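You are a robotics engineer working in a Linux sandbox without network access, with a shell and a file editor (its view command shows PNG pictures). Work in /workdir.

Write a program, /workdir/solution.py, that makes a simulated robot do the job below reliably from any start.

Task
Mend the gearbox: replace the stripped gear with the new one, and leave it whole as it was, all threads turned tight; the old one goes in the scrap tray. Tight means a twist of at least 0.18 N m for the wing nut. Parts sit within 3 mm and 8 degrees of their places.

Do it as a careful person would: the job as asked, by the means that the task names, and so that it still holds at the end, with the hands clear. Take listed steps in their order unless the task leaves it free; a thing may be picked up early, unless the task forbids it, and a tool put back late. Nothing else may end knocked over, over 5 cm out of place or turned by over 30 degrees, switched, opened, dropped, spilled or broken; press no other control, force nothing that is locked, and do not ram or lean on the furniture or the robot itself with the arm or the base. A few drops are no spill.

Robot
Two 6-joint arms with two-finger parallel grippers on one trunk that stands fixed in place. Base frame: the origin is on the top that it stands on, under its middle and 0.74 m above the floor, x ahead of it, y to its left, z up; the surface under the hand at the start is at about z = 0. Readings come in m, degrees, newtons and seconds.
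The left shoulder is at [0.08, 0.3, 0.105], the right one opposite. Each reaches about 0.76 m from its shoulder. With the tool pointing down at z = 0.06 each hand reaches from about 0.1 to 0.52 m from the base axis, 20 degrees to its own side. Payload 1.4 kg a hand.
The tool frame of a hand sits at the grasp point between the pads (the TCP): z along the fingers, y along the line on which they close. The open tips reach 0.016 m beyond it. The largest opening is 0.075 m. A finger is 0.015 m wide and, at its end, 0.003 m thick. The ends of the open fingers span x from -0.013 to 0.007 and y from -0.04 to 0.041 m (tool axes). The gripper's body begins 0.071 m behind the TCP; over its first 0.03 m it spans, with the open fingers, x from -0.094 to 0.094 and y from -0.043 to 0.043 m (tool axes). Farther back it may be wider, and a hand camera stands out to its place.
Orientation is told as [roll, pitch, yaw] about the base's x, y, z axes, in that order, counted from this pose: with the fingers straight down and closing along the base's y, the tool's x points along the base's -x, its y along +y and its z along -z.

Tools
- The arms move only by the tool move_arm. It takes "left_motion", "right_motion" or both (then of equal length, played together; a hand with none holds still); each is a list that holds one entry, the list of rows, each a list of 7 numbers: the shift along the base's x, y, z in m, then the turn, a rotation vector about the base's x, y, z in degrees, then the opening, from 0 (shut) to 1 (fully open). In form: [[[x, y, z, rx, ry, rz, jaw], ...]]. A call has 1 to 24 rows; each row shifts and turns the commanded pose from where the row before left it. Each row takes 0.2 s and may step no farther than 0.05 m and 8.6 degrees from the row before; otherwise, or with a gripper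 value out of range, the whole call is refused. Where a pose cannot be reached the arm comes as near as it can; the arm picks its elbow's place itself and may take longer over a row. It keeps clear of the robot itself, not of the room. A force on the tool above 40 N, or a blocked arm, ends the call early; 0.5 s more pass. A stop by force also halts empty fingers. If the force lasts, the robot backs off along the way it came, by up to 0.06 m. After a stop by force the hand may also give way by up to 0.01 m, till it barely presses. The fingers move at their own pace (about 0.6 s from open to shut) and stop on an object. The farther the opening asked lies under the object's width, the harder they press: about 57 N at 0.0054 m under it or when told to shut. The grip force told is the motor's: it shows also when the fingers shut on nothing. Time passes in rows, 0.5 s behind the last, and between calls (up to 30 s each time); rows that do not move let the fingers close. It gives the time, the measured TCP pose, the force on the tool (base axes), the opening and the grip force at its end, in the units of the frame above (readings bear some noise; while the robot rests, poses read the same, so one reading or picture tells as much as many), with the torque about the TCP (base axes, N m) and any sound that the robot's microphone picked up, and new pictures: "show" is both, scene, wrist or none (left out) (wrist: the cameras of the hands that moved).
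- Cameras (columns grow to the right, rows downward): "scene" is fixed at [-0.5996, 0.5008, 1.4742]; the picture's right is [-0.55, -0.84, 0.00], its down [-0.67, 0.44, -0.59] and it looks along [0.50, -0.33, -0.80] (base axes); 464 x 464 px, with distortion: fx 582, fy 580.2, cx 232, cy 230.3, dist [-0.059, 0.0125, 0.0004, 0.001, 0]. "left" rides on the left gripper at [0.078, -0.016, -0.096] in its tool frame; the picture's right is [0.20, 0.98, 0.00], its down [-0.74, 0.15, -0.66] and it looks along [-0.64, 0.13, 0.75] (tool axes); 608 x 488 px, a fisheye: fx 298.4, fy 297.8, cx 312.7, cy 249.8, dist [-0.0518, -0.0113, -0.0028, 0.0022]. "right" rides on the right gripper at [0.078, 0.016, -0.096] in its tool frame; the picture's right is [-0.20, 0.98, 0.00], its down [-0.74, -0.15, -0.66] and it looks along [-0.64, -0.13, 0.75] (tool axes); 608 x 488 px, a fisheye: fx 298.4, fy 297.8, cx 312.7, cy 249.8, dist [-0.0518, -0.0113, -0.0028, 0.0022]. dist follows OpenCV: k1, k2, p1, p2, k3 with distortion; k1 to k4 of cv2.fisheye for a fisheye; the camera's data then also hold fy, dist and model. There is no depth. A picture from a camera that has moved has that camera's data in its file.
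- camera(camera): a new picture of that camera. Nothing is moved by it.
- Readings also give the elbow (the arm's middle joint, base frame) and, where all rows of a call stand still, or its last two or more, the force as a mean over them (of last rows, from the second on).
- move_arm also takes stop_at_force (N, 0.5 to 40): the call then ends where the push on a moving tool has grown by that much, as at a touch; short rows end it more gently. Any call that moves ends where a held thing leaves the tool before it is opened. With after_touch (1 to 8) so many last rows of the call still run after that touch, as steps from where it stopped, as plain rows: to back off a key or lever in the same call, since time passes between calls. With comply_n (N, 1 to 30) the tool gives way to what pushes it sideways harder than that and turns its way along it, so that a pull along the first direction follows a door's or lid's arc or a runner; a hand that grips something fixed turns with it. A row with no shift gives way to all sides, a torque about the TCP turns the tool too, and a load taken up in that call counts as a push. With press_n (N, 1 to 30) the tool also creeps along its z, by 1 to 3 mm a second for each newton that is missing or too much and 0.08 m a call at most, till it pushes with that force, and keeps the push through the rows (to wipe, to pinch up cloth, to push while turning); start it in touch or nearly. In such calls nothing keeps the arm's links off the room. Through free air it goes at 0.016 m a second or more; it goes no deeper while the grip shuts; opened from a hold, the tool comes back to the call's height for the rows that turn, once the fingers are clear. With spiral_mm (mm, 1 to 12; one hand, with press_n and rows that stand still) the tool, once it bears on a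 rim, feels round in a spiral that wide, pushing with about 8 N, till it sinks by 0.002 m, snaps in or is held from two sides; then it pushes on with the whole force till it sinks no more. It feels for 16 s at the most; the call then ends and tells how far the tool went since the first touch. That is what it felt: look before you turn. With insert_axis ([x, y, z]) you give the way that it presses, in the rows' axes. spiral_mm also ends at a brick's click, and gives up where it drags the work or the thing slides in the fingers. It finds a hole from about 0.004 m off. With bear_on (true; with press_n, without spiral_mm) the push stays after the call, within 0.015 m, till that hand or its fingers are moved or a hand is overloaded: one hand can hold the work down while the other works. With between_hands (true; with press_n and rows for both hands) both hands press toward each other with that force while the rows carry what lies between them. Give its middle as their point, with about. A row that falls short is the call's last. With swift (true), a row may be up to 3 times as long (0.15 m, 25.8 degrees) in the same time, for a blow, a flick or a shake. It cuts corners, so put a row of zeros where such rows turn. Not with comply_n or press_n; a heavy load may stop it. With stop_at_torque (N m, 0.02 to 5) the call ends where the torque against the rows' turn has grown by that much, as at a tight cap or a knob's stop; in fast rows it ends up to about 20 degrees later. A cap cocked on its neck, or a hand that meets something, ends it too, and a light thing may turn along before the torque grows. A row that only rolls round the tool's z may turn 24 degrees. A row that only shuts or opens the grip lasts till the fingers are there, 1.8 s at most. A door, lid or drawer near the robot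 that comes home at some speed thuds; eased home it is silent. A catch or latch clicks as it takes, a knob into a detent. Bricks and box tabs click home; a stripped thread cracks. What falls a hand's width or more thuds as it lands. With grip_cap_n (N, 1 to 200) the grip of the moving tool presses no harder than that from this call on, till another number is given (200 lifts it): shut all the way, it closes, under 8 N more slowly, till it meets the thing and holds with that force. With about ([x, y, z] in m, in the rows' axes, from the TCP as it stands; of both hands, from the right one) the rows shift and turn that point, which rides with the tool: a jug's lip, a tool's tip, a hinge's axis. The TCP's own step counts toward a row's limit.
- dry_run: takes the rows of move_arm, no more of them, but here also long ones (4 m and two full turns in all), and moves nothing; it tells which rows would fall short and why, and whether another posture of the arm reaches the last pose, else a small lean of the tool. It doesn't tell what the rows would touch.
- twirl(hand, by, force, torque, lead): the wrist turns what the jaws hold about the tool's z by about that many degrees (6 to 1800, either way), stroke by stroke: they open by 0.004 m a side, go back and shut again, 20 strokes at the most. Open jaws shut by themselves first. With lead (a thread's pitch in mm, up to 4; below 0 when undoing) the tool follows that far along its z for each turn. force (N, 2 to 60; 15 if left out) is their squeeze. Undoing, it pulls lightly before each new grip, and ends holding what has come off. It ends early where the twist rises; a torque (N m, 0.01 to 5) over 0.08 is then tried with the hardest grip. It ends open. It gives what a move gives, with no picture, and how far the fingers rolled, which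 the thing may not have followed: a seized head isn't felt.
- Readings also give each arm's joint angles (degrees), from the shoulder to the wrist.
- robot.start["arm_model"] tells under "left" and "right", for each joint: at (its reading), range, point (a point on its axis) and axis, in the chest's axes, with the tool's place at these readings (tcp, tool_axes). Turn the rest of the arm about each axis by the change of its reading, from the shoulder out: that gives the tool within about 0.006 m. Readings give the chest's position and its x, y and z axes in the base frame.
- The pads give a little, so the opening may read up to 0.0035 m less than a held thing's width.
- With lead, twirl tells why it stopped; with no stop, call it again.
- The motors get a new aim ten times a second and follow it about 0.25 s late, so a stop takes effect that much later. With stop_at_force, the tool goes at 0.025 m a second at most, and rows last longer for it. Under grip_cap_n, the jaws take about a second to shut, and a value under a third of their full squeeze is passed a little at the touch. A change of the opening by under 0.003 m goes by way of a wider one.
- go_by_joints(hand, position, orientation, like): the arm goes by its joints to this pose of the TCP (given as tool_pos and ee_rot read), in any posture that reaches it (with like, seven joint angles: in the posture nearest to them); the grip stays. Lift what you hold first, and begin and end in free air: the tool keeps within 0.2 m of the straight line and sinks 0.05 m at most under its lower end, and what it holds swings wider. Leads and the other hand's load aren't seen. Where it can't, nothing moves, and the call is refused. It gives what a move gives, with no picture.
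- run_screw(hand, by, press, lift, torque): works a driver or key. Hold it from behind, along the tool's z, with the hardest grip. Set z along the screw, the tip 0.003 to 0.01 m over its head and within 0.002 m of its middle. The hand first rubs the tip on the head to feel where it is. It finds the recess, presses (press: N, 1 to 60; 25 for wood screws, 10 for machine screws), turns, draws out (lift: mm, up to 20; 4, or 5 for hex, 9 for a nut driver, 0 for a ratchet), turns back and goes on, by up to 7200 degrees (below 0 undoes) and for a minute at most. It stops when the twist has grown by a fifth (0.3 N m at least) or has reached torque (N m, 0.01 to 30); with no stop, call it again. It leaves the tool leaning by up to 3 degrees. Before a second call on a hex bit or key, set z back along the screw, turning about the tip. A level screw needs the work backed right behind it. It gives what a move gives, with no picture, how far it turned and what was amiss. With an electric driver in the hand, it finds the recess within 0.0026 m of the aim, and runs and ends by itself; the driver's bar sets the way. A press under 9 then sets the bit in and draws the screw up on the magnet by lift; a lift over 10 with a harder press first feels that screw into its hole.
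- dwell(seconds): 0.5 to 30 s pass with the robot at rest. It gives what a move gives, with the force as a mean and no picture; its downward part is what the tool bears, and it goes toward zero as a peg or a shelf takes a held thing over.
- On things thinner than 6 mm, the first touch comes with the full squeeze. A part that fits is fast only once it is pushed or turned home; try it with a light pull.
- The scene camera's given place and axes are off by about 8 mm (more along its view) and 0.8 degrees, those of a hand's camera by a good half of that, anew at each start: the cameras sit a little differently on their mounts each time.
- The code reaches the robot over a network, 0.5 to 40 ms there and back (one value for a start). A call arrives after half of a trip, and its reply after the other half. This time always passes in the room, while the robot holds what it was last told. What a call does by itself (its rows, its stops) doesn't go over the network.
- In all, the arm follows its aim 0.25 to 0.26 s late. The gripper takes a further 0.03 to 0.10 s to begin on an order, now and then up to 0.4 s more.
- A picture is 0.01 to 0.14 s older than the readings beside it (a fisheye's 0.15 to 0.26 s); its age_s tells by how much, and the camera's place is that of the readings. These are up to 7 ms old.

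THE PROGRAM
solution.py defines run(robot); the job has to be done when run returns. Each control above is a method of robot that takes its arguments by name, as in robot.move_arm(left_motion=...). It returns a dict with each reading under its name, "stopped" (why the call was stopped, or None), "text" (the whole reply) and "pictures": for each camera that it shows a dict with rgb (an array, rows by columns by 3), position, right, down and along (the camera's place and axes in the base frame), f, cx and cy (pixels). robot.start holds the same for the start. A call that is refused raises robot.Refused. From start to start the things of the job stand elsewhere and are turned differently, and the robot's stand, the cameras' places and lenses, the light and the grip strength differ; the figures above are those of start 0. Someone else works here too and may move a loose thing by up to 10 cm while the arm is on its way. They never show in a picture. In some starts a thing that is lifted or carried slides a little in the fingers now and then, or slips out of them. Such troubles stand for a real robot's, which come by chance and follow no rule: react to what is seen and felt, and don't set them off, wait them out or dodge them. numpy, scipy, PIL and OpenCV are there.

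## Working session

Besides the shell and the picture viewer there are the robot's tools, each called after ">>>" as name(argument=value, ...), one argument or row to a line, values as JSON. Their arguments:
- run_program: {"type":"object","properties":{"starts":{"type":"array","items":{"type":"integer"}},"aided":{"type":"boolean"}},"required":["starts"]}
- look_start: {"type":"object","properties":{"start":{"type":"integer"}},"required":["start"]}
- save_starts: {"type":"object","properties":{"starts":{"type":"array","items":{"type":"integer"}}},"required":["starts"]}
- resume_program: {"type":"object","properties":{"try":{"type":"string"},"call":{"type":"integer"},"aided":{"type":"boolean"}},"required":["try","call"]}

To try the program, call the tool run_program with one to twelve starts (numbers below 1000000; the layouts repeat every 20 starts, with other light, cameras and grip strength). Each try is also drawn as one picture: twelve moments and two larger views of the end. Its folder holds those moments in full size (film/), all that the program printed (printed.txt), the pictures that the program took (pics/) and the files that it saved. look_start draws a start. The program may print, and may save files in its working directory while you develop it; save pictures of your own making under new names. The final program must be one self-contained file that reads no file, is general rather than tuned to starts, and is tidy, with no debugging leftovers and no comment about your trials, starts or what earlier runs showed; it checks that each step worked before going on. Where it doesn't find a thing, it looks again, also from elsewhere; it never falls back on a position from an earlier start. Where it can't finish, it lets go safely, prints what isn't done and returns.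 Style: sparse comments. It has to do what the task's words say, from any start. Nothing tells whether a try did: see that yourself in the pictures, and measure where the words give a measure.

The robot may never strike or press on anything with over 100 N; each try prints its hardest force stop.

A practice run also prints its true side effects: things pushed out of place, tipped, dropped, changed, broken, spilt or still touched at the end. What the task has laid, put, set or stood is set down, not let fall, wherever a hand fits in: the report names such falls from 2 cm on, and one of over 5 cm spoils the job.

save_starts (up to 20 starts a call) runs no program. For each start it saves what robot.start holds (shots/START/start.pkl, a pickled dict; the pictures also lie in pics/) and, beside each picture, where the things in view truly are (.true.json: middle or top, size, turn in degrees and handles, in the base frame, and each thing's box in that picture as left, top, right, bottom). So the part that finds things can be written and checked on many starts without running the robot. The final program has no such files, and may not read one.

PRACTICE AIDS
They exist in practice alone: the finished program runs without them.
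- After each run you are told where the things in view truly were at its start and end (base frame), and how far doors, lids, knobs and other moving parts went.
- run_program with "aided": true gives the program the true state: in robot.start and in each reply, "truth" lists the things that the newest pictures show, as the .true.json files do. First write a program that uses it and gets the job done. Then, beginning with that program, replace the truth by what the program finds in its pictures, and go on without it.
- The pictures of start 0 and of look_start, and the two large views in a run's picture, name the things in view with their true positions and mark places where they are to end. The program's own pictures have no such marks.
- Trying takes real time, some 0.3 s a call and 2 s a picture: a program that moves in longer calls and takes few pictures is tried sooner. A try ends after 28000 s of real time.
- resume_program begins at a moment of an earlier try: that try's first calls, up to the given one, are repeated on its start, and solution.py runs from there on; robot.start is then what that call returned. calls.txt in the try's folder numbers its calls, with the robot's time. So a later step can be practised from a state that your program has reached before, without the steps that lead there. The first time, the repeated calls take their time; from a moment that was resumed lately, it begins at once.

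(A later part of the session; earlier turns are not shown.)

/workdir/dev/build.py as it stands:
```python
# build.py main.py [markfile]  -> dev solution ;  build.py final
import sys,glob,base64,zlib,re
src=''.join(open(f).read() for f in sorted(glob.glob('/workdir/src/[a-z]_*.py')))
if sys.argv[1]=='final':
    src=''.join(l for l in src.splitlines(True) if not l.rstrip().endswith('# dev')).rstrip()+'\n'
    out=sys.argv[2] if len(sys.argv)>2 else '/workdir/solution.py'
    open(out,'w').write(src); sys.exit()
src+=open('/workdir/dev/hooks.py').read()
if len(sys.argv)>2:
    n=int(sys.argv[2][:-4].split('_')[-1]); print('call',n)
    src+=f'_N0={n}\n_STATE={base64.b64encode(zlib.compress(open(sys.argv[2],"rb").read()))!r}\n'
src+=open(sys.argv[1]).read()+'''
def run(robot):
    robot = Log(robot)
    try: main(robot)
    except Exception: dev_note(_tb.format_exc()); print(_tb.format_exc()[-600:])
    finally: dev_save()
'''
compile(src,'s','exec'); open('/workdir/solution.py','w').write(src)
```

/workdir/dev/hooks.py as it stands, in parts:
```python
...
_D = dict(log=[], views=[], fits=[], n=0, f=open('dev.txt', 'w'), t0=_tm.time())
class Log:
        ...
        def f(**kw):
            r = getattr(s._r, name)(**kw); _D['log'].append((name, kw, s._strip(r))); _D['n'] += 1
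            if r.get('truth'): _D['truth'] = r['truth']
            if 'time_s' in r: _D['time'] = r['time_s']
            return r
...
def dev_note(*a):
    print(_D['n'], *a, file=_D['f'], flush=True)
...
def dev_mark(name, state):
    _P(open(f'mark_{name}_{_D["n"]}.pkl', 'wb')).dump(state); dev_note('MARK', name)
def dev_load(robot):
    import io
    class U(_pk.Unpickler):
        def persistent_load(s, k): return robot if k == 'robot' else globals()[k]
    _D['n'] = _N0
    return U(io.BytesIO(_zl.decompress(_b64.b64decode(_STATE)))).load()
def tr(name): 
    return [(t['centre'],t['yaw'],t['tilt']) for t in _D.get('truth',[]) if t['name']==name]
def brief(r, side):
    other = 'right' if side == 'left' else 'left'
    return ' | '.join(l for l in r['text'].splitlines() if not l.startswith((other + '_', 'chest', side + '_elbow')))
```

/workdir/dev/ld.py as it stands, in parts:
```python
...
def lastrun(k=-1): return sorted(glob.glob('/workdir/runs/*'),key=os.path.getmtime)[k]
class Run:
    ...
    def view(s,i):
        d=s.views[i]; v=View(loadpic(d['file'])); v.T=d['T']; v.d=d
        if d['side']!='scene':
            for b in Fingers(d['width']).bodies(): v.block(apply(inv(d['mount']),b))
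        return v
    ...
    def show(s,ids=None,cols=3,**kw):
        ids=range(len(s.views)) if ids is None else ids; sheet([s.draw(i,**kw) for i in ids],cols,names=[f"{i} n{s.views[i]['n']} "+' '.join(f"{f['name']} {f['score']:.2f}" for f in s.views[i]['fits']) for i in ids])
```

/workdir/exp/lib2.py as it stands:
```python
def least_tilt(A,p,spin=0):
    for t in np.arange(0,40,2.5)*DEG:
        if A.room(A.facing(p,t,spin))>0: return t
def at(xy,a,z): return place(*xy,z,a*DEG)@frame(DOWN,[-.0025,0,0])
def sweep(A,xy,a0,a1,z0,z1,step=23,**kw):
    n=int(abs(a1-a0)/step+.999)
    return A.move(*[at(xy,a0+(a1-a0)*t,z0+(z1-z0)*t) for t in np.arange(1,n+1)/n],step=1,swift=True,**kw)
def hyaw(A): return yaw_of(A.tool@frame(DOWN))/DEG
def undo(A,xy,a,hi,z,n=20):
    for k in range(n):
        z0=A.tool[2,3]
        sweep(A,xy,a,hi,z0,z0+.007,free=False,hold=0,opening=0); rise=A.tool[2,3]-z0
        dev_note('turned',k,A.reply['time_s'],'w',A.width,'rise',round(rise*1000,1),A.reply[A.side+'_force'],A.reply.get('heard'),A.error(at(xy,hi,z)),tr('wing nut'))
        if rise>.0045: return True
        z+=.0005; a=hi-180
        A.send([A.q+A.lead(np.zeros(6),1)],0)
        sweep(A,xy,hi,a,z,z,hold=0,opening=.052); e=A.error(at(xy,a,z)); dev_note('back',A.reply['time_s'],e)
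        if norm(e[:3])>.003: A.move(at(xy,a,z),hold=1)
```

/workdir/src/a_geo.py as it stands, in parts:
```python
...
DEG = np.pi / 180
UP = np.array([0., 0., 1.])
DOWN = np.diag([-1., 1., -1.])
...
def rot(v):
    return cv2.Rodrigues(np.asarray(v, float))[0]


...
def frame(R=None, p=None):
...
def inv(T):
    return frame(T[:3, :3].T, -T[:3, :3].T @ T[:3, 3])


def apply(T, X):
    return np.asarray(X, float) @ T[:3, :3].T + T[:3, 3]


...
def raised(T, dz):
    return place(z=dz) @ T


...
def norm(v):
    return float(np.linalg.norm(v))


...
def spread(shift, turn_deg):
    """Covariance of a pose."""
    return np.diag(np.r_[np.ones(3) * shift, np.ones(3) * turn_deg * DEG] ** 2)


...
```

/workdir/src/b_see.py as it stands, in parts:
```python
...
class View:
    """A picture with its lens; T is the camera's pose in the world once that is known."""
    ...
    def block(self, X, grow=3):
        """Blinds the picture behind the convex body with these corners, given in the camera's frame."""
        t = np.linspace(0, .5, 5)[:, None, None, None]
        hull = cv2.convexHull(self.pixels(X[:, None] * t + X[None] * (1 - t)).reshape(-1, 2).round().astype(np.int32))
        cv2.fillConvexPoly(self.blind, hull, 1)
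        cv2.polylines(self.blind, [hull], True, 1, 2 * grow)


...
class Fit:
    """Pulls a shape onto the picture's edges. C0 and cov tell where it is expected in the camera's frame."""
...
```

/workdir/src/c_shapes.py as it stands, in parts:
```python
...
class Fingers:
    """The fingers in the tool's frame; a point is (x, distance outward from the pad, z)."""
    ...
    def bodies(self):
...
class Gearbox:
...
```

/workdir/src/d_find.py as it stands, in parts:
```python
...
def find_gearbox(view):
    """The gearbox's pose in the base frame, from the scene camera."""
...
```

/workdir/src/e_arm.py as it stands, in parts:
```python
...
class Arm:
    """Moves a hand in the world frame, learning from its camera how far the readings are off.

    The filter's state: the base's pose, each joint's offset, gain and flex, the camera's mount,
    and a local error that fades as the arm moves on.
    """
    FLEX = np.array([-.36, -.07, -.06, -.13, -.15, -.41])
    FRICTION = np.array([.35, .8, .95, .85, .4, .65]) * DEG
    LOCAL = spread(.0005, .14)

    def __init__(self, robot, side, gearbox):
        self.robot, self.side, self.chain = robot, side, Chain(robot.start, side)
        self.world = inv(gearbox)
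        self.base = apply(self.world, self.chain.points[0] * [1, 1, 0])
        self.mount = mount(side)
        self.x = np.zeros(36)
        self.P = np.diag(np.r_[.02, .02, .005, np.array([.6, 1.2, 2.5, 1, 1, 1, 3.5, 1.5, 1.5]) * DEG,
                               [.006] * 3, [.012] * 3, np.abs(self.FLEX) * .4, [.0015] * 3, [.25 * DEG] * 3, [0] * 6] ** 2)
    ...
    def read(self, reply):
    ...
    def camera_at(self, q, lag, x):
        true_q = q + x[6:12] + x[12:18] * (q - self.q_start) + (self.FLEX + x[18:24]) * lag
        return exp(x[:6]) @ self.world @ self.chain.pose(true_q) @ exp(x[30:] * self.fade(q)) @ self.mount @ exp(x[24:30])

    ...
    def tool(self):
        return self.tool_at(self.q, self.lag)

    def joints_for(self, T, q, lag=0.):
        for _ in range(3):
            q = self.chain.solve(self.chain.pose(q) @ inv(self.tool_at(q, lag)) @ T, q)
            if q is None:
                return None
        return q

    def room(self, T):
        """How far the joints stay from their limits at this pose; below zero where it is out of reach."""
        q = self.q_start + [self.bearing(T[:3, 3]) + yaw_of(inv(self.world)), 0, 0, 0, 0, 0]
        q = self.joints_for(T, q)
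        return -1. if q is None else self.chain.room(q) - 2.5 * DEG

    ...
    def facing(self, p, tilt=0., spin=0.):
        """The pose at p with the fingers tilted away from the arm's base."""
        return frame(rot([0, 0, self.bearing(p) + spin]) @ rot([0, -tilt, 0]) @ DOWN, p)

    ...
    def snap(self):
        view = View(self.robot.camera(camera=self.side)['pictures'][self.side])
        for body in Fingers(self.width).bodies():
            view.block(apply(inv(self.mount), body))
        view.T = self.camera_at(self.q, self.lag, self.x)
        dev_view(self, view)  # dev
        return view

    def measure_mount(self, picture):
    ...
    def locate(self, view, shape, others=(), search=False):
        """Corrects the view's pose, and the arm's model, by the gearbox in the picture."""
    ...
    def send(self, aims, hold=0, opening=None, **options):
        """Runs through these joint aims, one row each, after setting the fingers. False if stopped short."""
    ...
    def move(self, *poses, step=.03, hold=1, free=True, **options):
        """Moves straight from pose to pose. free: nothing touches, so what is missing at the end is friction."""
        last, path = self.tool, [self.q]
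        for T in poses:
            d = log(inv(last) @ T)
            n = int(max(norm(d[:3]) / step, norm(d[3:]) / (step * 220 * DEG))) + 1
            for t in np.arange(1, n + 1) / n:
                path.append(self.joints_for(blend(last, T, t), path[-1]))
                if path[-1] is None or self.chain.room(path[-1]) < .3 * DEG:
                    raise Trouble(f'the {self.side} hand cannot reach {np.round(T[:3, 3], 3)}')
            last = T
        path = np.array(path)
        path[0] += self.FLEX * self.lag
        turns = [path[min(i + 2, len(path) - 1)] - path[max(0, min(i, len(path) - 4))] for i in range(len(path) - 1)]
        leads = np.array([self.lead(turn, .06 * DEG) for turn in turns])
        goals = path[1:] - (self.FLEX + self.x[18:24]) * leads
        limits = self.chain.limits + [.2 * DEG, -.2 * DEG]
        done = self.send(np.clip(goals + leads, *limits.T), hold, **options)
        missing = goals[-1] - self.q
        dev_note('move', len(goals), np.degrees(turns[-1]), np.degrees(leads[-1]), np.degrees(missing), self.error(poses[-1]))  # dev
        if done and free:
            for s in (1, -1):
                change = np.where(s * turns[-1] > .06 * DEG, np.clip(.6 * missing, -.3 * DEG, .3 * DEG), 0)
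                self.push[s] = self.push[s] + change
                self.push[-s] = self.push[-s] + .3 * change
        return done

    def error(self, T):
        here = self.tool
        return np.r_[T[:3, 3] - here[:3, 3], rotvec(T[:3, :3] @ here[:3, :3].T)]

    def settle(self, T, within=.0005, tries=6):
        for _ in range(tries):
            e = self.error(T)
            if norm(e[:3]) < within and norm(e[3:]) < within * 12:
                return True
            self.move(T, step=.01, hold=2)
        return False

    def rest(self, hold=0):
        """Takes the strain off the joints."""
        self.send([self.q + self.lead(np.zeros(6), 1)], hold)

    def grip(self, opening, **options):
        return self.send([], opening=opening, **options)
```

>>> resume_program(
  try="008_start2",
  call=143,
  aided=true,
)

```text
start 2: the program ran to its end; ended at 366 s after 116 calls; force stops 0; side effects: none; picture: runs/009_start2/film.png
truly, at the start (base frame, m): new gear middle [0.371, 0.293, 0.018], turned 7.0 degrees; gearbox cover middle [0.31, 0.1, 0.072], turned -90.0 degrees; wing nut middle [0.31, 0.173, 0.073], turned -90.0 degrees; wing nut middle [0.31, 0.027, 0.073], turned -90.0 degrees; spline cap middle [0.31, 0.1, 0.108], turned -90.0 degrees; scrap tray top [0.32, -0.22, 0.004], turned -90.0 degrees; scrap tray middle [0.32, -0.22, 0.015], turned -90.0 degrees; parts bin middle [0.665, -0.43, 0.063], turned -88.0 degrees; leaflet middle [0.617, 0.052, 0.133], turned -98.0 degrees
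truly, at the end (base frame, m): new gear middle [0.371, 0.293, 0.018], turned 7.0 degrees; gearbox cover middle [0.31, 0.1, 0.072], turned -90.0 degrees; wing nut middle [0.286, 0.299, 0.01], turned -65.0 degrees; wing nut middle [0.269, -0.041, 0.02], turned -140.0 degrees; spline cap middle [0.26, 0.395, 0.016], turned -28.0 degrees; scrap tray top [0.32, -0.22, 0.004], turned -90.0 degrees; scrap tray middle [0.32, -0.22, 0.015], turned -90.0 degrees; leaflet middle [0.617, 0.052, 0.133], turned -98.0 degrees
```

```bash
cd /workdir; D=$(ls -td runs/* | head -1); echo $D; grep -v ' move ' $D/dev.txt | sed 's/left_//g;s/right_//g' | cut -c1-500; python -c "
exec(open('dev/ld.py').read())
R=Run(lastrun()); R.show(None,5,sc=1.2,fits=False,at=(305,220),h=150)"
```

```text
runs/009_start2
145 turned 0 184.9 w 0.0363 rise 1.4 [2.9, -2.3, -1.6] None [ 0.0001 -0.003  -0.0008 -0.0184  0.008   0.1034] [([0.31, 0.173, 0.077], -5.0, 0), ([0.31, 0.027, 0.073], -90.0, 0)]
147 back 188.2 [ 0.0007  0.0001 -0.0005 -0.001   0.0162 -0.1062]
148 turned 1 190.8 w 0.0366 rise 0.8 [2.0, -2.8, -2.2] None [ 0.0003 -0.0003 -0.0013 -0.0058  0.0122  0.1188] [([0.31, 0.173, 0.078], 172.0, 0), ([0.31, 0.027, 0.073], -90.0, 0)]
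150 back 194.1 [ 0.0044 -0.0004 -0.0007 -0.0026  0.0026 -0.099 ]
152 turned 2 197.8 w 0.0363 rise 1.2 [1.0, -2.7, -3.5] None [ 0.0005 -0.0002  0.0013 -0.0051  0.0137  0.1274] [([0.31, 0.173, 0.078], -10.0, 0), ([0.31, 0.027, 0.073], -90.0, 0)]
154 back 201.1 [ 0.0045 -0.0001  0.0003 -0.0043  0.001  -0.0984]
156 turned 3 204.6 w 0.0363 rise 0.9 [1.8, -3.1, -4.2] None [ 0.0004 -0.0013 -0.0007 -0.0075  0.0145  0.1168] [([0.31, 0.173, 0.079], 169.0, 0), ([0.31, 0.027, 0.073], -90.0, 0)]
158 back 207.9 [ 0.0034 -0.0003 -0.0005 -0.0066  0.0008 -0.102 ]
160 turned 4 211.7 w 0.0363 rise 8.0 [2.2, -1.9, 1.0] None [ 0.006  -0.0012 -0.0076  0.0071  0.0039  0.1203] [([0.304, 0.175, 0.087], -13.0, 1), ([0.31, 0.027, 0.073], -90.0, 0)]
161 view 0 left
163 view 1 left
166 view 2 left
167 time_s: 219.4 | tool_pos: [0.2831, 0.2966, 0.0185] | ee_rot: [-1.8, -2.1, 30.4] | force: [0.3, 1.8, 6.2] | mean force: [-0.33, 2.14, 5.01] | moment: [0.06, 0.06, -0.07] | width: 0.0363 | grasp_force: 56.0 | joint angles: [-4.6, 0.6, 0.0, 128.8, 48.0, 89.3, 25.8] | left joints allow a turn about the tool's z of: [160.0, -90.0] 0.022053607219910898
171 view 3 left
171 [([0.286, 0.299, 0.01], -65.0, 0), ([0.31, 0.027, 0.073], -90.0, 0)]
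173 view 4 left
175 view 5 left
177 view 6 left
180 view 7 left
180 fit box 0.68 403 [-2.25 -1.24 -0.1   0.11  0.37 -0.25]
182 view 8 left
182 fit box 0.55 313 [ 3.2   0.56  0.84 -0.2  -0.25  0.59]
184 MARK nut1
184 bearing 50.42440457001194 [(-90, np.float64(-23.8)), (-80, np.float64(-13.0)), (-70, np.float64(-2.4)), (-60, np.float64(8.0)), (-50, np.float64(8.6)), (-40, np.float64(7.6)), (-30, np.float64(6.5)), (-20, np.float64(5.3)), (-10, np.float64(4.0)), (0, np.float64(2.8)), (10, np.float64(1.7)), (20, np.float64(0.7)), (30, np.float64(-0.1)), (40, np.float64(-0.7)), (50, np.float64(-1.0)), (60, np.float64(-0.9)), (70, np.float64(-0.6)), (80, np.float64(0.0)), (90, np.float64(0.9)), (100, np.float
186 view 9 right
186 fit box 0.67 388 [-1.49 -0.3   0.04 -0.22  0.07  0.33]
188 view 10 right
188 fit box 0.63 340 [ 0.96 -0.68 -0.48  0.09  0.15 -0.6 ]
190 view 11 right
190 fit box 0.49 315 [ 0.33  0.56  0.25  0.24 -0.12  0.22]
197 turned 0 263.0 w 0.0366 rise 0.5 [1.7, 2.6, 0.4] None [ 0.0033  0.0021 -0.0031  0.0122  0.0036  0.1361] [([0.286, 0.299, 0.01], -65.0, 0), ([0.31, 0.027, 0.073], 67.0, 0)]
199 back 266.3 [ 0.0054  0.0065 -0.0016  0.0047 -0.0132 -0.124 ]
201 turned 1 270.2 w 0.0363 rise -0.0 [2.7, 0.8, -2.3] None [ 0.0014  0.0036  0.0027  0.0105 -0.0023  0.1423] [([0.286, 0.299, 0.01], -65.0, 0), ([0.31, 0.027, 0.074], -116.0, 0)]
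203 back 273.5 [ 0.0031  0.0067 -0.001   0.0103 -0.011  -0.1207]
205 turned 2 277.3 w 0.0363 rise 0.7 [1.6, 1.1, -0.6] None [ 0.0021  0.0036 -0.0005  0.0076  0.0052  0.1463] [([0.286, 0.299, 0.01], -65.0, 0), ([0.31, 0.027, 0.074], 60.0, 0)]
207 back 280.8 [ 0.0036  0.0061 -0.0012  0.004  -0.0029 -0.1145]
209 turned 3 284.6 w 0.0363 rise -0.2 [1.0, 2.3, -0.2] None [ 0.0024  0.0029 -0.      0.0075  0.0097  0.1448] [([0.286, 0.299, 0.01], -65.0, 0), ([0.31, 0.027, 0.075], -125.0, 0)]
211 back 288.1 [ 0.0005  0.0075 -0.0002  0.0068 -0.0079 -0.1109]
213 turned 4 291.6 w 0.0353 rise 0.3 [0.7, 1.8, 0.6] None [0.0018 0.0031 0.0006 0.0092 0.0199 0.1479] [([0.286, 0.299, 0.01], -65.0, 0), ([0.31, 0.027, 0.075], 47.0, 0)]
215 back 295.2 [ 0.0034  0.0071 -0.0006  0.0043 -0.0069 -0.1114]
217 turned 5 298.9 w 0.0139 rise -0.4 [1.9, 3.4, 0.5] None [0.0031 0.0021 0.0005 0.0127 0.0119 0.1384] [([0.286, 0.299, 0.01], -65.0, 0), ([0.31, 0.027, 0.076], 176.0, 0)]
219 back 302.2 [ 0.0031  0.0037 -0.0002  0.0027 -0.0069 -0.1181]
221 turned 6 306.4 w 0.0139 rise 0.3 [1.4, 2.7, 0.2] None [0.0028 0.0028 0.0008 0.012  0.0049 0.1432] [([0.286, 0.299, 0.01], -65.0, 0), ([0.31, 0.027, 0.076], -6.0, 0)]
223 back 309.9 [ 0.0015  0.0052 -0.0022  0.0034 -0.002  -0.1139]
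225 turned 7 313.8 w 0.0145 rise 0.7 [2.7, 3.4, 0.7] None [0.003  0.0026 0.0004 0.003  0.006  0.1399] [([0.286, 0.299, 0.01], -65.0, 0), ([0.31, 0.027, 0.077], 163.0, 0)]
227 back 317.3 [ 0.0029  0.0082 -0.0012  0.007  -0.0064 -0.1113]
229 turned 8 321.1 w 0.0149 rise 0.2 [2.6, 2.2, 0.4] None [0.0043 0.0019 0.0007 0.0125 0.0069 0.1369] [([0.286, 0.299, 0.01], -65.0, 0), ([0.31, 0.027, 0.077], -24.0, 0)]
231 back 324.4 [ 0.0028  0.0054 -0.0011  0.0061 -0.0043 -0.1139]
233 turned 9 328.4 w 0.0145 rise 0.9 [2.3, 2.8, 1.0] None [0.0029 0.0028 0.0022 0.0143 0.0105 0.1376] [([0.286, 0.299, 0.01], -65.0, 0), ([0.31, 0.027, 0.078], 149.0, 0)]
235 back 331.7 [ 0.0028  0.0047 -0.0004  0.0038 -0.0035 -0.1131]
237 turned 10 335.4 w 0.0142 rise 1.1 [3.0, 5.2, 1.2] None [ 0.0017  0.0033 -0.      0.023   0.0096  0.1378] [([0.286, 0.299, 0.01], -65.0, 0), ([0.31, 0.027, 0.078], -40.0, 0)]
239 back 338.8 [ 0.001   0.0058 -0.0011  0.0061 -0.0044 -0.1095]
241 turned 11 342.9 w 0.0139 rise 0.7 [3.8, 2.5, 0.3] None [0.0016 0.0031 0.0016 0.0146 0.0126 0.1372] [([0.286, 0.299, 0.01], -65.0, 0), ([0.31, 0.027, 0.079], 136.0, 0)]
243 back 346.2 [ 0.0005  0.006  -0.0024  0.0052 -0.0024 -0.1072]
245 turned 12 349.9 w 0.0139 rise 8.4 [3.0, 5.4, 0.9] None [ 0.0029  0.0067 -0.0099  0.0173  0.0089  0.1325] [([0.286, 0.299, 0.01], -65.0, 0), ([0.311, 0.023, 0.087], -44.0, 2)]
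246 view 12 right
248 view 13 right
251 view 14 right
251 fit box 0.76 268 [-1.02 -1.66 -0.41 -0.22 -0.14  0.03]
252 time_s: 359.2 | tool_pos: [0.2682, -0.0413, 0.0347] | ee_rot: [1.3, 0.2, 59.7] | force: [-0.2, 1.1, 7.3] | mean force: [0.47, 1.36, 6.37] | moment: [-0.04, 0.0, -0.05] | width: 0.0139 | grasp_force: 56.2 | joint angles: [51.6, 25.7, 0.0, 93.7, 61.0, 88.7, -8.1] | right joints allow a turn about the tool's z of: [130.0, -110.0] 0.034663693537214116
256 view 15 right
256 fit box 0.72 208 [-0.37 -0.87 -0.5  -0.2   0.04  0.11]
256 [([0.286, 0.299, 0.01], -65.0, 0), ([0.269, -0.041, 0.02], -140.0, 0)]
258 view 16 right
258 fit box 0.32 349 [-2.29 -1.26 -1.29 -0.3   0.37  0.11]
259 MARK nut2
259 real 464 sim 366.4
```

View /tmp/m.png

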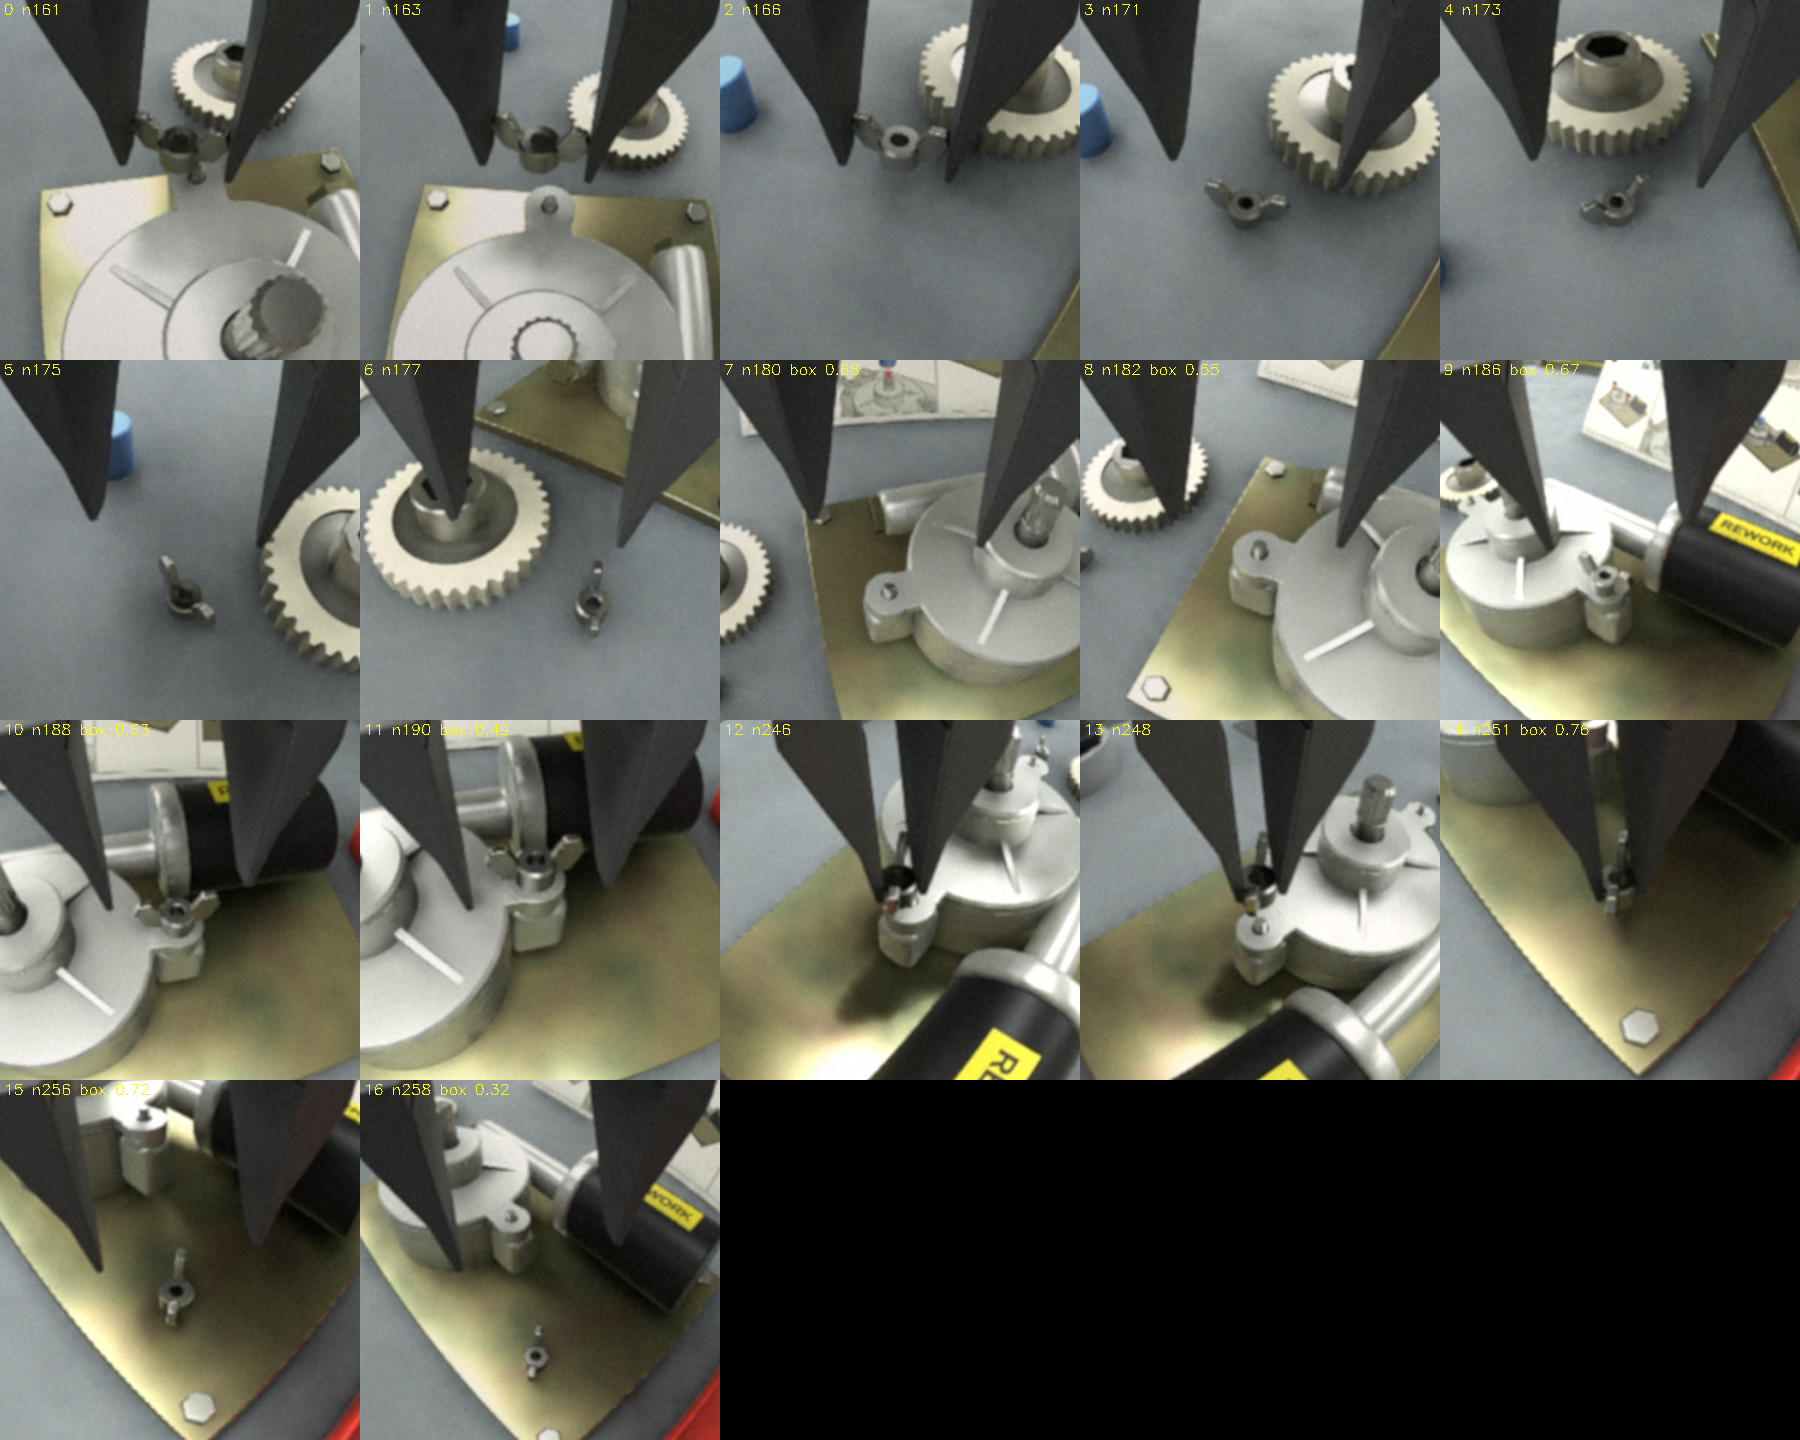

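```bash
cd /workdir; cat exp/lib2.py > exp/e5.py; cat >> exp/e5.py <<'E'
def main(robot):
    dev_note('wall',_tm.time())
    v=View(robot.start['pictures']['scene']); G=find_gearbox(v)
    box=Gearbox(); side='left'; A=Arm(robot,side,G); A.measure_mount(robot.start['pictures'][side])
    home=A.tool; u=-A.base/norm(A.base); D=norm(A.base); w=np.cross(UP,u)
    first=True
    up=A.facing(A.base+(home[:3,3]-A.base)*[.8,.8,0]+.17*UP,12*DEG); A.move(up)
    for r,l,z,t,sp in [(D-.08,.03,.17,10,-30),(D-.08,-.03,.17,10,30),(D-.09,0,.2,20,0)]:
        p=A.base+u*min(r,.3)+w*l+z*UP; t=max(t*DEG,least_tilt(A,p,sp*DEG))
        A.move(A.facing(p,t,sp*DEG),hold=2); A.locate(A.snap(),box,search=first); first=False
    q0=A.q.copy()
    for dq in ([0,0,0,0,0,18],[3,0,0,0,0,18],[0,2,-2,4,0,0],[3,0,0,0,4,0]):
        dq=np.array(dq)*DEG
        A.send([q0-dq*k for k in (1,2,3,4)],1,swift=True)
        A.send([q0-dq*k for k in (3,2,1,0)],0,swift=True,show='wrist')
        d=A.reply['pictures'][side]; view=View(d)
        for body in Fingers(A.width).bodies(): view.block(apply(inv(A.mount), body))
        best=None
        for back in np.arange(0,1.6,.15):
            C=inv(A.camera_at(q0-dq*back,0,A.x)); f=Fit(view,box,C,spread(.02,5),sigmas=(8,5,3,2,1.2))
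            if best is None or f.score>best.score: best=f
        q=A.joints_for(inv(best.C)@inv(A.mount),q0)
        dev_note('LAG',dq/DEG,'age',d['age_s'],'t',A.reply['time_s'],round(best.score,2),'pic',((q0-q)/DEG).round(2),'read',((q0-A.q)/DEG).round(2))
        A.send([],1); dev_note('LAG2',((q0-A.q)/DEG).round(2))
    dev_note('wall',_tm.time())
E
python dev/build.py exp/e5.py
```

```text
(no output)
```

>>> run_program(
  starts=[0,1,3,4],
  aided=true,
)

```text
start 0: the program ran to its end; ended at 26 s after 19 calls; force stops 0; side effects: none; picture: runs/010_start0/film.png
truly, at the start (base frame, m): new gear middle [0.27, 0.321, 0.018], turned 151.0 degrees; gearbox cover middle [0.31, 0.05, 0.072], turned -90.0 degrees; wing nut middle [0.31, 0.123, 0.073], turned -90.0 degrees; wing nut middle [0.31, -0.023, 0.073], turned -90.0 degrees; spline cap middle [0.31, 0.05, 0.108], turned -90.0 degrees; scrap tray top [0.32, -0.27, 0.004], turned -90.0 degrees; scrap tray middle [0.32, -0.27, 0.015], turned -90.0 degrees; leaflet middle [0.599, 0.079, 0.133], turned -70.0 degrees; parts bin middle [0.665, -0.48, 0.063], turned -88.0 degrees
truly, at the end (base frame, m): new gear middle [0.27, 0.321, 0.018], turned 151.0 degrees; gearbox cover middle [0.31, 0.05, 0.072], turned -90.0 degrees; wing nut middle [0.31, 0.123, 0.073], turned -90.0 degrees; wing nut middle [0.31, -0.023, 0.073], turned -90.0 degrees; spline cap middle [0.31, 0.05, 0.108], turned -90.0 degrees; scrap tray top [0.32, -0.27, 0.004], turned -90.0 degrees; scrap tray middle [0.32, -0.27, 0.015], turned -90.0 degrees; parts bin middle [0.665, -0.48, 0.063], turned -88.0 degrees; leaflet middle [0.599, 0.079, 0.133], turned -70.0 degrees

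start 1: the program ran to its end; ended at 26 s after 19 calls; force stops 0; side effects: none; picture: runs/010_start1/film.png
truly, at the start (base frame, m): new gear middle [0.367, 0.334, 0.018], turned 166.0 degrees; gearbox cover middle [0.31, 0.1, 0.072], turned -90.0 degrees; wing nut middle [0.31, 0.173, 0.073], turned -90.0 degrees; wing nut middle [0.31, 0.027, 0.073], turned -90.0 degrees; spline cap middle [0.31, 0.1, 0.108], turned -90.0 degrees; scrap tray top [0.32, -0.22, 0.004], turned -90.0 degrees; scrap tray middle [0.32, -0.22, 0.015], turned -90.0 degrees; leaflet middle [0.651, 0.2, 0.133], turned -82.0 degrees; parts bin middle [0.665, -0.43, 0.063], turned -88.0 degrees
truly, at the end (base frame, m): new gear middle [0.367, 0.334, 0.018], turned 166.0 degrees; gearbox cover middle [0.31, 0.1, 0.072], turned -90.0 degrees; wing nut middle [0.31, 0.173, 0.073], turned -90.0 degrees; wing nut middle [0.31, 0.027, 0.073], turned -90.0 degrees; spline cap middle [0.31, 0.1, 0.108], turned -90.0 degrees; scrap tray top [0.32, -0.22, 0.004], turned -90.0 degrees; scrap tray middle [0.32, -0.22, 0.015], turned -90.0 degrees; parts bin middle [0.665, -0.43, 0.063], turned -88.0 degrees; leaflet middle [0.651, 0.2, 0.133], turned -82.0 degrees

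start 3: the program ran to its end; ended at 26 s after 19 calls; force stops 0; side effects: none; picture: runs/010_start3/film.png
truly, at the start (base frame, m): new gear middle [0.197, 0.381, 0.018], turned 158.0 degrees; gearbox cover middle [0.36, 0.1, 0.072], turned -90.0 degrees; wing nut middle [0.36, 0.173, 0.073], turned -90.0 degrees; wing nut middle [0.36, 0.027, 0.073], turned -90.0 degrees; spline cap middle [0.36, 0.1, 0.108], turned -90.0 degrees; scrap tray top [0.37, -0.22, 0.004], turned -90.0 degrees; scrap tray middle [0.37, -0.22, 0.015], turned -90.0 degrees; parts bin middle [0.715, -0.43, 0.063], turned -88.0 degrees; leaflet middle [0.668, -0.025, 0.133], turned -94.0 degrees
truly, at the end (base frame, m): new gear middle [0.197, 0.381, 0.018], turned 158.0 degrees; gearbox cover middle [0.36, 0.1, 0.072], turned -90.0 degrees; wing nut middle [0.36, 0.173, 0.073], turned -90.0 degrees; wing nut middle [0.36, 0.027, 0.073], turned -90.0 degrees; spline cap middle [0.36, 0.1, 0.108], turned -90.0 degrees; scrap tray top [0.37, -0.22, 0.004], turned -90.0 degrees; scrap tray middle [0.37, -0.22, 0.015], turned -90.0 degrees; parts bin middle [0.715, -0.43, 0.063], turned -88.0 degrees; leaflet middle [0.668, -0.025, 0.133], turned -94.0 degrees

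start 4: the program ran to its end; ended at 27 s after 19 calls; force stops 0; side effects: none; picture: runs/010_start4/film.png
truly, at the start (base frame, m): new gear middle [0.166, 0.222, 0.018], turned 91.0 degrees; gearbox cover middle [0.31, -0.05, 0.072], turned -90.0 degrees; wing nut middle [0.31, 0.023, 0.073], turned -90.0 degrees; wing nut middle [0.31, -0.123, 0.073], turned -90.0 degrees; spline cap middle [0.31, -0.05, 0.108], turned -90.0 degrees; scrap tray top [0.32, -0.37, 0.004], turned -90.0 degrees; scrap tray middle [0.32, -0.37, 0.015], turned -90.0 degrees; leaflet middle [0.564, -0.121, 0.133], turned -86.0 degrees; parts bin middle [0.665, -0.58, 0.063], turned -88.0 degrees
truly, at the end (base frame, m): new gear middle [0.166, 0.222, 0.018], turned 91.0 degrees; gearbox cover middle [0.31, -0.05, 0.072], turned -90.0 degrees; wing nut middle [0.31, 0.023, 0.073], turned -90.0 degrees; wing nut middle [0.31, -0.123, 0.073], turned -90.0 degrees; spline cap middle [0.31, -0.05, 0.108], turned -90.0 degrees; scrap tray top [0.32, -0.37, 0.004], turned -90.0 degrees; scrap tray middle [0.32, -0.37, 0.015], turned -90.0 degrees; leaflet middle [0.564, -0.121, 0.133], turned -86.0 degrees; parts bin middle [0.665, -0.58, 0.063], turned -88.0 degrees
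```

```bash
cd /workdir; for D in runs/010*; do echo $D; grep  'LAG\|wall\|real\|Error' $D/dev.txt; done
```

```text
runs/010_start0
0 wall 1798004942.7408261
9 LAG [ 0.  0.  0.  0.  0. 18.] age 0.203 t 12.7 0.82 pic [-0.26  0.08 -0.03 -0.09 -0.01 17.4 ] read [-0.04 -0.07  0.08 -0.1  -0.06  6.02]
10 LAG2 [ 0.   -0.08  0.03 -0.04 -0.05  0.65]
12 LAG [ 3.  0.  0.  0.  0. 18.] age 0.23 t 16.8 0.82 pic [ 1.31  0.06 -0.08 -0.05  0.02 12.12] read [ 0.48 -0.1   0.04 -0.05 -0.1   3.34]
13 LAG2 [ 0.37 -0.04  0.   -0.05 -0.09  0.53]
15 LAG [ 0.  2. -2.  4.  0.  0.] age 0.207 t 20.9 0.81 pic [ 0.34  1.34 -1.72  2.97  0.06  0.57] read [ 0.27  1.12 -1.5   1.39 -0.11  0.43]
16 LAG2 [ 0.31  0.8  -1.29  0.7  -0.01  0.47]
18 LAG [3. 0. 0. 0. 4. 0.] age 0.227 t 24.8 0.82 pic [ 2.58  0.69 -0.98  0.5   4.89  0.41] read [ 0.59  0.63 -1.01  0.55  1.85  0.37]
19 LAG2 [ 0.48  0.59 -0.88  0.48  0.64  0.35]
19 wall 1798004981.868626
19 real 39 sim 25.9
runs/010_start1
0 wall 1798004941.3681405
9 LAG [ 0.  0.  0.  0.  0. 18.] age 0.22 t 12.9 0.82 pic [-0.43  0.18 -0.12  0.05 -0.28 18.3 ] read [ 0.02  0.03 -0.03  0.04  0.01  6.  ]
10 LAG2 [ 0.09  0.04 -0.03  0.05  0.05  0.75]
12 LAG [ 3.  0.  0.  0.  0. 18.] age 0.236 t 17.0 0.79 pic [ 1.26  0.18 -0.12  0.07 -0.18 12.16] read [ 0.57  0.01  0.04 -0.02 -0.    3.3 ]
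13 LAG2 [0.46 0.06 0.   0.02 0.04 0.43]
15 LAG [ 0.  2. -2.  4.  0.  0.] age 0.249 t 21.2 0.76 pic [ 0.15  2.2  -2.55  5.24 -0.33  0.38] read [ 0.08  0.6  -1.11  1.69 -0.33  0.45]
16 LAG2 [ 0.08  0.52 -0.94  0.41 -0.38  0.36]
18 LAG [3. 0. 0. 0. 4. 0.] age 0.242 t 25.2 0.77 pic [ 2.37  0.67 -1.19  0.58  4.72  0.33] read [ 0.8   0.54 -0.93  0.44  1.86  0.48]
19 LAG2 [ 0.5   0.55 -0.9   0.42  0.63  0.38]
19 wall 1798004983.7343562
19 real 42 sim 26.5
runs/010_start3
0 wall 1798004941.3756285
9 LAG [ 0.  0.  0.  0.  0. 18.] age 0.204 t 12.6 0.79 pic [-0.17 -0.05  0.04 -0.06  0.01 17.34] read [-0.02 -0.04  0.01  0.02 -0.01  6.02]
10 LAG2 [-0.15 -0.05  0.03  0.01 -0.09  0.62]
12 LAG [ 3.  0.  0.  0.  0. 18.] age 0.2 t 16.6 0.8 pic [ 1.95 -0.05  0.03 -0.02  0.04 17.02] read [ 0.58 -0.01  0.01 -0.01 -0.01  6.03]
13 LAG2 [ 0.53 -0.02  0.    0.01  0.    0.88]
15 LAG [ 0.  2. -2.  4.  0.  0.] age 0.194 t 20.6 0.78 pic [ 0.44  1.59 -2.06  4.42  0.17  0.65] read [ 0.31  0.8  -1.32  2.11  0.03  0.67]
16 LAG2 [ 0.26  0.79 -1.23  1.03  0.02  0.62]
18 LAG [3. 0. 0. 0. 4. 0.] age 0.2 t 24.7 0.78 pic [ 2.2   0.64 -1.08  0.77  4.37  0.74] read [ 0.45  0.64 -1.03  0.79  1.78  0.52]
19 LAG2 [ 0.46  0.69 -1.06  0.87  0.72  0.62]
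19 wall 1798004983.7175057
19 real 42 sim 26.0
runs/010_start4
0 wall 1798004943.057083
9 LAG [ 0.  0.  0.  0.  0. 18.] age 0.249 t 13.5 0.81 pic [-0.05 -0.07  0.05 -0.06  0.16 13.1 ] read [-0.15 -0.01 -0.09  0.06 -0.09  3.12]
10 LAG2 [-0.1   0.   -0.09  0.08 -0.02  0.47]
12 LAG [ 3.  0.  0.  0.  0. 18.] age 0.254 t 17.6 0.76 pic [ 2.61 -0.02 -0.05  0.03  0.1  21.3 ] read [ 0.26 -0.03 -0.08  0.08 -0.06  5.74]
13 LAG2 [ 0.23 -0.04  0.02  0.01 -0.04  0.68]
15 LAG [ 0.  2. -2.  4.  0.  0.] age 0.253 t 21.8 0.8 pic [ 0.39  2.21 -2.47  5.2   0.06  0.53] read [ 0.22  0.8  -1.34  2.03 -0.01  0.55]
16 LAG2 [ 0.19  0.74 -1.22  0.97 -0.    0.45]
18 LAG [3. 0. 0. 0. 4. 0.] age 0.233 t 25.8 0.81 pic [ 2.41  0.43 -0.46  0.33  5.    0.42] read [ 0.43  0.48 -0.62  0.46  1.9   0.21]
19 LAG2 [ 0.38  0.5  -0.63  0.49  0.82  0.26]
19 wall 1798004986.7739725
19 real 44 sim 27.2
```

```bash
cd /workdir; python - <<'E'
s=open('src/e_arm.py').read()
s=s.replace("""    LOCAL = spread(.0005, .14)
""","""    SLOWNESS = np.array([0, 0, 0, .45, .45, .45])
    LOCAL = spread(.0005, .14)
""")
s=s.replace("""        done = self.send(np.clip(goals + leads, *limits.T), hold, **options)
""","""        ahead = np.vstack([(path[2:] - path[:-2]) / 2 * self.SLOWNESS, np.zeros(6)])
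        done = self.send(np.clip(goals + leads + ahead, *limits.T), hold, **options)
""")
open('src/e_arm.py','w').write(s)
E
cat exp/lib2.py > exp/e6.py; cat >> exp/e6.py <<'E'
def hand(p,yaw,t): return frame(rot([0,0,yaw*DEG])@rot([0,-t*DEG,0])@DOWN,p)
def main(robot):
    arms=dev_load(robot); A=arms['left']; box=Gearbox(cap=False)
    t=next(t for t in np.arange(0,40,2.5) if A.room(hand([0,0,.165],0,t))>0); dev_note('tilt',t)
    T=hand([0,0,.085],0,t)
    A.move(hand([0,.1,.16],0,t),opening=.075); A.move(raised(T,.065)); A.locate(A.snap(),box)
    A.move(T,step=.01); A.locate(A.snap(),box); A.settle(T,.001); A.rest(); A.grip(0); dev_note(brief(A.reply,'left')); A.locate(A.snap(),box)
    A.move(raised(T,.02),step=.004,free=False); dev_note(brief(A.reply,'left'),A.error(raised(T,.02)),tr('gearbox cover')); A.snap()
    A.move(raised(T,.078),step=.008,free=False); dev_note(brief(A.reply,'left'),A.error(raised(T,.078))); A.snap(); dev_note(tr('gearbox cover'))
    P=hand([-.17,.38,.085-.056],60,t)
    A.move(raised(hand([-.03,.15,.16],10,t),0)); A.snap(); A.move(raised(P,.12)); A.snap();A.move(raised(P,.02),hold=2)
    A.move(raised(P,-.005),step=.004,hold=2,free=False); dev_note(brief(A.reply,'left'),A.tool[2,3]); A.rest(); A.grip(.075); A.snap()
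    A.move(raised(P,.05),step=.01); A.snap(); dev_note(tr('gearbox cover'))
    A.move(raised(P,.12)); A.snap()
    box=Gearbox(cover=False,cap=False)
    for p,yaw,t in [([-.04,.06,.16],-39,5),([0,0,.15],-39,5),([.02,-.02,.14],0,0),([0,0,.15],-90,5),([-.07,.06,.12],-39,25)]:
        A.move(hand(p,yaw,t)); A.locate(A.snap(),box)
    dev_note(_D['truth'])
    A.move(hand([-.04,.06,.16],-39,5))
    dev_mark('open',arms)
E
python dev/build.py exp/e6.py runs/009_start2/mark_nut2_259.pkl
```

```text
call 259
```

>>> resume_program(
  try="009_start2",
  call=259,
  aided=true,
)

```text
start 2: the program ran to its end; ended at 416 s after 41 calls; force stops 0; side effects: none; picture: runs/011_start2/film.png
truly, at the start (base frame, m): new gear middle [0.371, 0.293, 0.018], turned 7.0 degrees; gearbox cover middle [0.31, 0.1, 0.072], turned -90.0 degrees; wing nut middle [0.31, 0.173, 0.073], turned -90.0 degrees; wing nut middle [0.31, 0.027, 0.073], turned -90.0 degrees; spline cap middle [0.31, 0.1, 0.108], turned -90.0 degrees; scrap tray top [0.32, -0.22, 0.004], turned -90.0 degrees; scrap tray middle [0.32, -0.22, 0.015], turned -90.0 degrees; parts bin middle [0.665, -0.43, 0.063], turned -88.0 degrees; leaflet middle [0.617, 0.052, 0.133], turned -98.0 degrees
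truly, at the end (base frame, m): new gear middle [0.371, 0.293, 0.018], turned 7.0 degrees; shaft bearing middle [0.31, 0.1, 0.075], turned -90.0 degrees; gearbox cover middle [0.136, 0.478, 0.016], turned -30.0 degrees; wing nut middle [0.286, 0.299, 0.01], turned -65.0 degrees; wing nut middle [0.269, -0.041, 0.02], turned -140.0 degrees; spline cap middle [0.26, 0.395, 0.016], turned -28.0 degrees; stripped gear middle [0.31, 0.1, 0.051], turned -90.0 degrees; scrap tray top [0.32, -0.22, 0.004], turned -90.0 degrees; scrap tray middle [0.32, -0.22, 0.015], turned -90.0 degrees; leaflet middle [0.617, 0.052, 0.133], turned -98.0 degrees
```

```bash
cd /workdir; D=$(ls -td runs/* | head -1); echo $D; grep -v ' move ' $D/dev.txt | sed 's/left_//g;s/right_//g' | cut -c1-1500; python -c "
exec(open('dev/ld.py').read())
R=Run(lastrun()); R.show(None,4,sc=.78,fits=False)"
```

```text
runs/011_start2
259 tilt 0.0
262 view 0 left
262 fit box 0.54 464 [-0.9  -0.99 -0.18 -0.17  0.09 -0.24]
264 view 1 left
264 fit box 0.63 363 [-0.16 -0.69 -1.    0.03 -0.05 -0.01]
271 time_s: 380.9 | tool_pos: [0.3061, 0.0887, 0.0832] | ee_rot: [-3.2, -1.8, 0.7] | force: [-0.5, 0.3, 0.0] | mean force: [-0.99, 0.42, 0.19] | moment: [-0.01, 0.06, -0.02] | width: 0.0505 | grasp_force: 55.7 | joint angles: [35.3, 16.4, 0.0, 95.1, 65.2, 88.5, 36.0] | left joints allow a turn about the tool's z of: [160.0, -80.0]
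272 view 2 left
272 fit box 0.52 341 [-0.09  0.32  0.33  0.06  0.03  0.03]
273 time_s: 383.0 | tool_pos: [0.3063, 0.0893, 0.1003] | ee_rot: [-2.8, -1.6, 0.7] | force: [-1.8, 0.6, -5.7] | moment: [-0.02, -0.02, 0.0] | width: 0.0505 | grasp_force: 55.9 | joint angles: [35.3, 16.3, 0.0, 91.3, 69.4, 88.7, 36.0] | left joints allow a turn about the tool's z of: [160.0, -80.0] [-0.0009  0.0003  0.0045 -0.0073 -0.0017 -0.0005] [([0.311, 0.099, 0.088], -90.0, 0)]
274 view 3 left
275 time_s: 385.4 | tool_pos: [0.3085, 0.09, 0.1572] | ee_rot: [-2.8, -1.6, 0.3] | force: [-4.7, 3.3, -6.2] | moment: [0.0, -0.09, 0.03] | width: 0.0505 | grasp_force: 56.0 | joint angles: [35.0, 17.4, 0.0, 76.9, 82.8, 88.6, 35.3] | left joints allow a turn about the tool's z of: [160.0, -80.0] [-0.0027  0.0013  0.0047 -0.0037  0.0039  0.0059]
276 view 4 left
276 [([0.312, 0.099, 0.146], -91.0, 0)]
278 view 5 left
280 view 6 left
282 time_s: 394.2 | tool_pos: [0.1277, 0.4949, 0.0292] | ee_rot: [1.4, -3.8, 60.6] | force: [-1.0, 2.5, 8.4] | mean force: [0.37, 2.09, 8.14] | moment: [-0.29, -0.05, -0.03] | width: 0.0505 | grasp_force: 55.9 | joint angles: [-68.5, -4.4, 0.0, 130.6, 49.8, 90.9, -7.9] | left joints allow a turn about the tool's z of: [120.0, -130.0] 0.03152910756724002
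285 view 7 left
287 view 8 left
287 [([0.136, 0.478, 0.016], -30.0, 0)]
289 view 9 left
291 view 10 left
291 fit box 0.8 218 [ 1.14 -0.64  0.56 -0.06 -0.21 -0.06]
293 view 11 left
293 fit box 0.65 277 [ 0.09 -0.64  0.02 -0.15 -0.07  0.14]
295 view 12 left
295 fit box 0.63 325 [ 0.23 -0.47  0.21 -0.12 -0.11  0.36]
297 view 13 left
297 fit box 0.77 282 [-0.37 -0.83 -0.86 -0.09  0.12 -0.08]
299 view 14 left
299 fit box 0.63 254 [ 0.78  1.61 -0.35  0.18  0.07  0.27]
299 [{'name': 'new gear', 'centre': [0.371, 0.293, 0.018], 'size': [0.1, 0.098, 0.036], 'yaw': 7.0, 'tilt': 0, 'foot_top_z': [0.0, 0.036]}, {'name': 'shaft bearing', 'centre': [0.31, 0.1, 0.075], 'size': [0.04, 0.04, 0.012], 'yaw': -90.0, 'tilt': 0, 'foot_top_z': [0.069, 0.081]}, {'name': 'gearbox cover', 'centre': [0.136, 0.478, 0.016], 'size': [0.17, 0.122, 0.031], 'yaw': -30.0, 'tilt': 0, 'foot_top_z': [0.0, 0.031]}, {'name': 'wing nut', 'centre': [0.286, 0.299, 0.01], 'size': [0.038, 0.016, 0.02], 'yaw': -65.0, 'tilt': 0, 'foot_top_z': [0.0, 0.02]}, {'name': 'wing nut', 'centre': [0.269, -0.041, 0.02], 'size': [0.038, 0.016, 0.02], 'yaw': -140.0, 'tilt': 0, 'foot_top_z': [0.01, 0.03]}, {'name': 'spline cap', 'centre': [0.26, 0.395, 0.016], 'size': [0.027, 0.027, 0.032], 'yaw': -28.0, 'tilt': 0, 'foot_top_z': [0.0, 0.032]}, {'name': 'stripped gear', 'centre': [0.31, 0.1, 0.051], 'size': [0.1, 0.098, 0.036], 'yaw': -90.0, 'tilt': 0, 'foot_top_z': [0.033, 0.069]}, {'name': 'scrap tray', 'top': [0.32, -0.22, 0.004], 'size': [0.152, 0.142], 'yaw': -90.0}, {'name': 'scrap tray', 'centre': [0.32, -0.22, 0.015], 'size': [0.16, 0.15, 0.03], 'yaw': -90.0, 'tilt': 0, 'foot_top_z': [0.0, 0.03]}, {'name': 'leaflet', 'centre': [0.617, 0.052, 0.133], 'size': [0.42, 0.193, 0.265], 'yaw': -98.0, 'tilt': 0, 'foot_top_z': [0.0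, 0.265]}]
300 MARK open
300 real 377 sim 415.6
```

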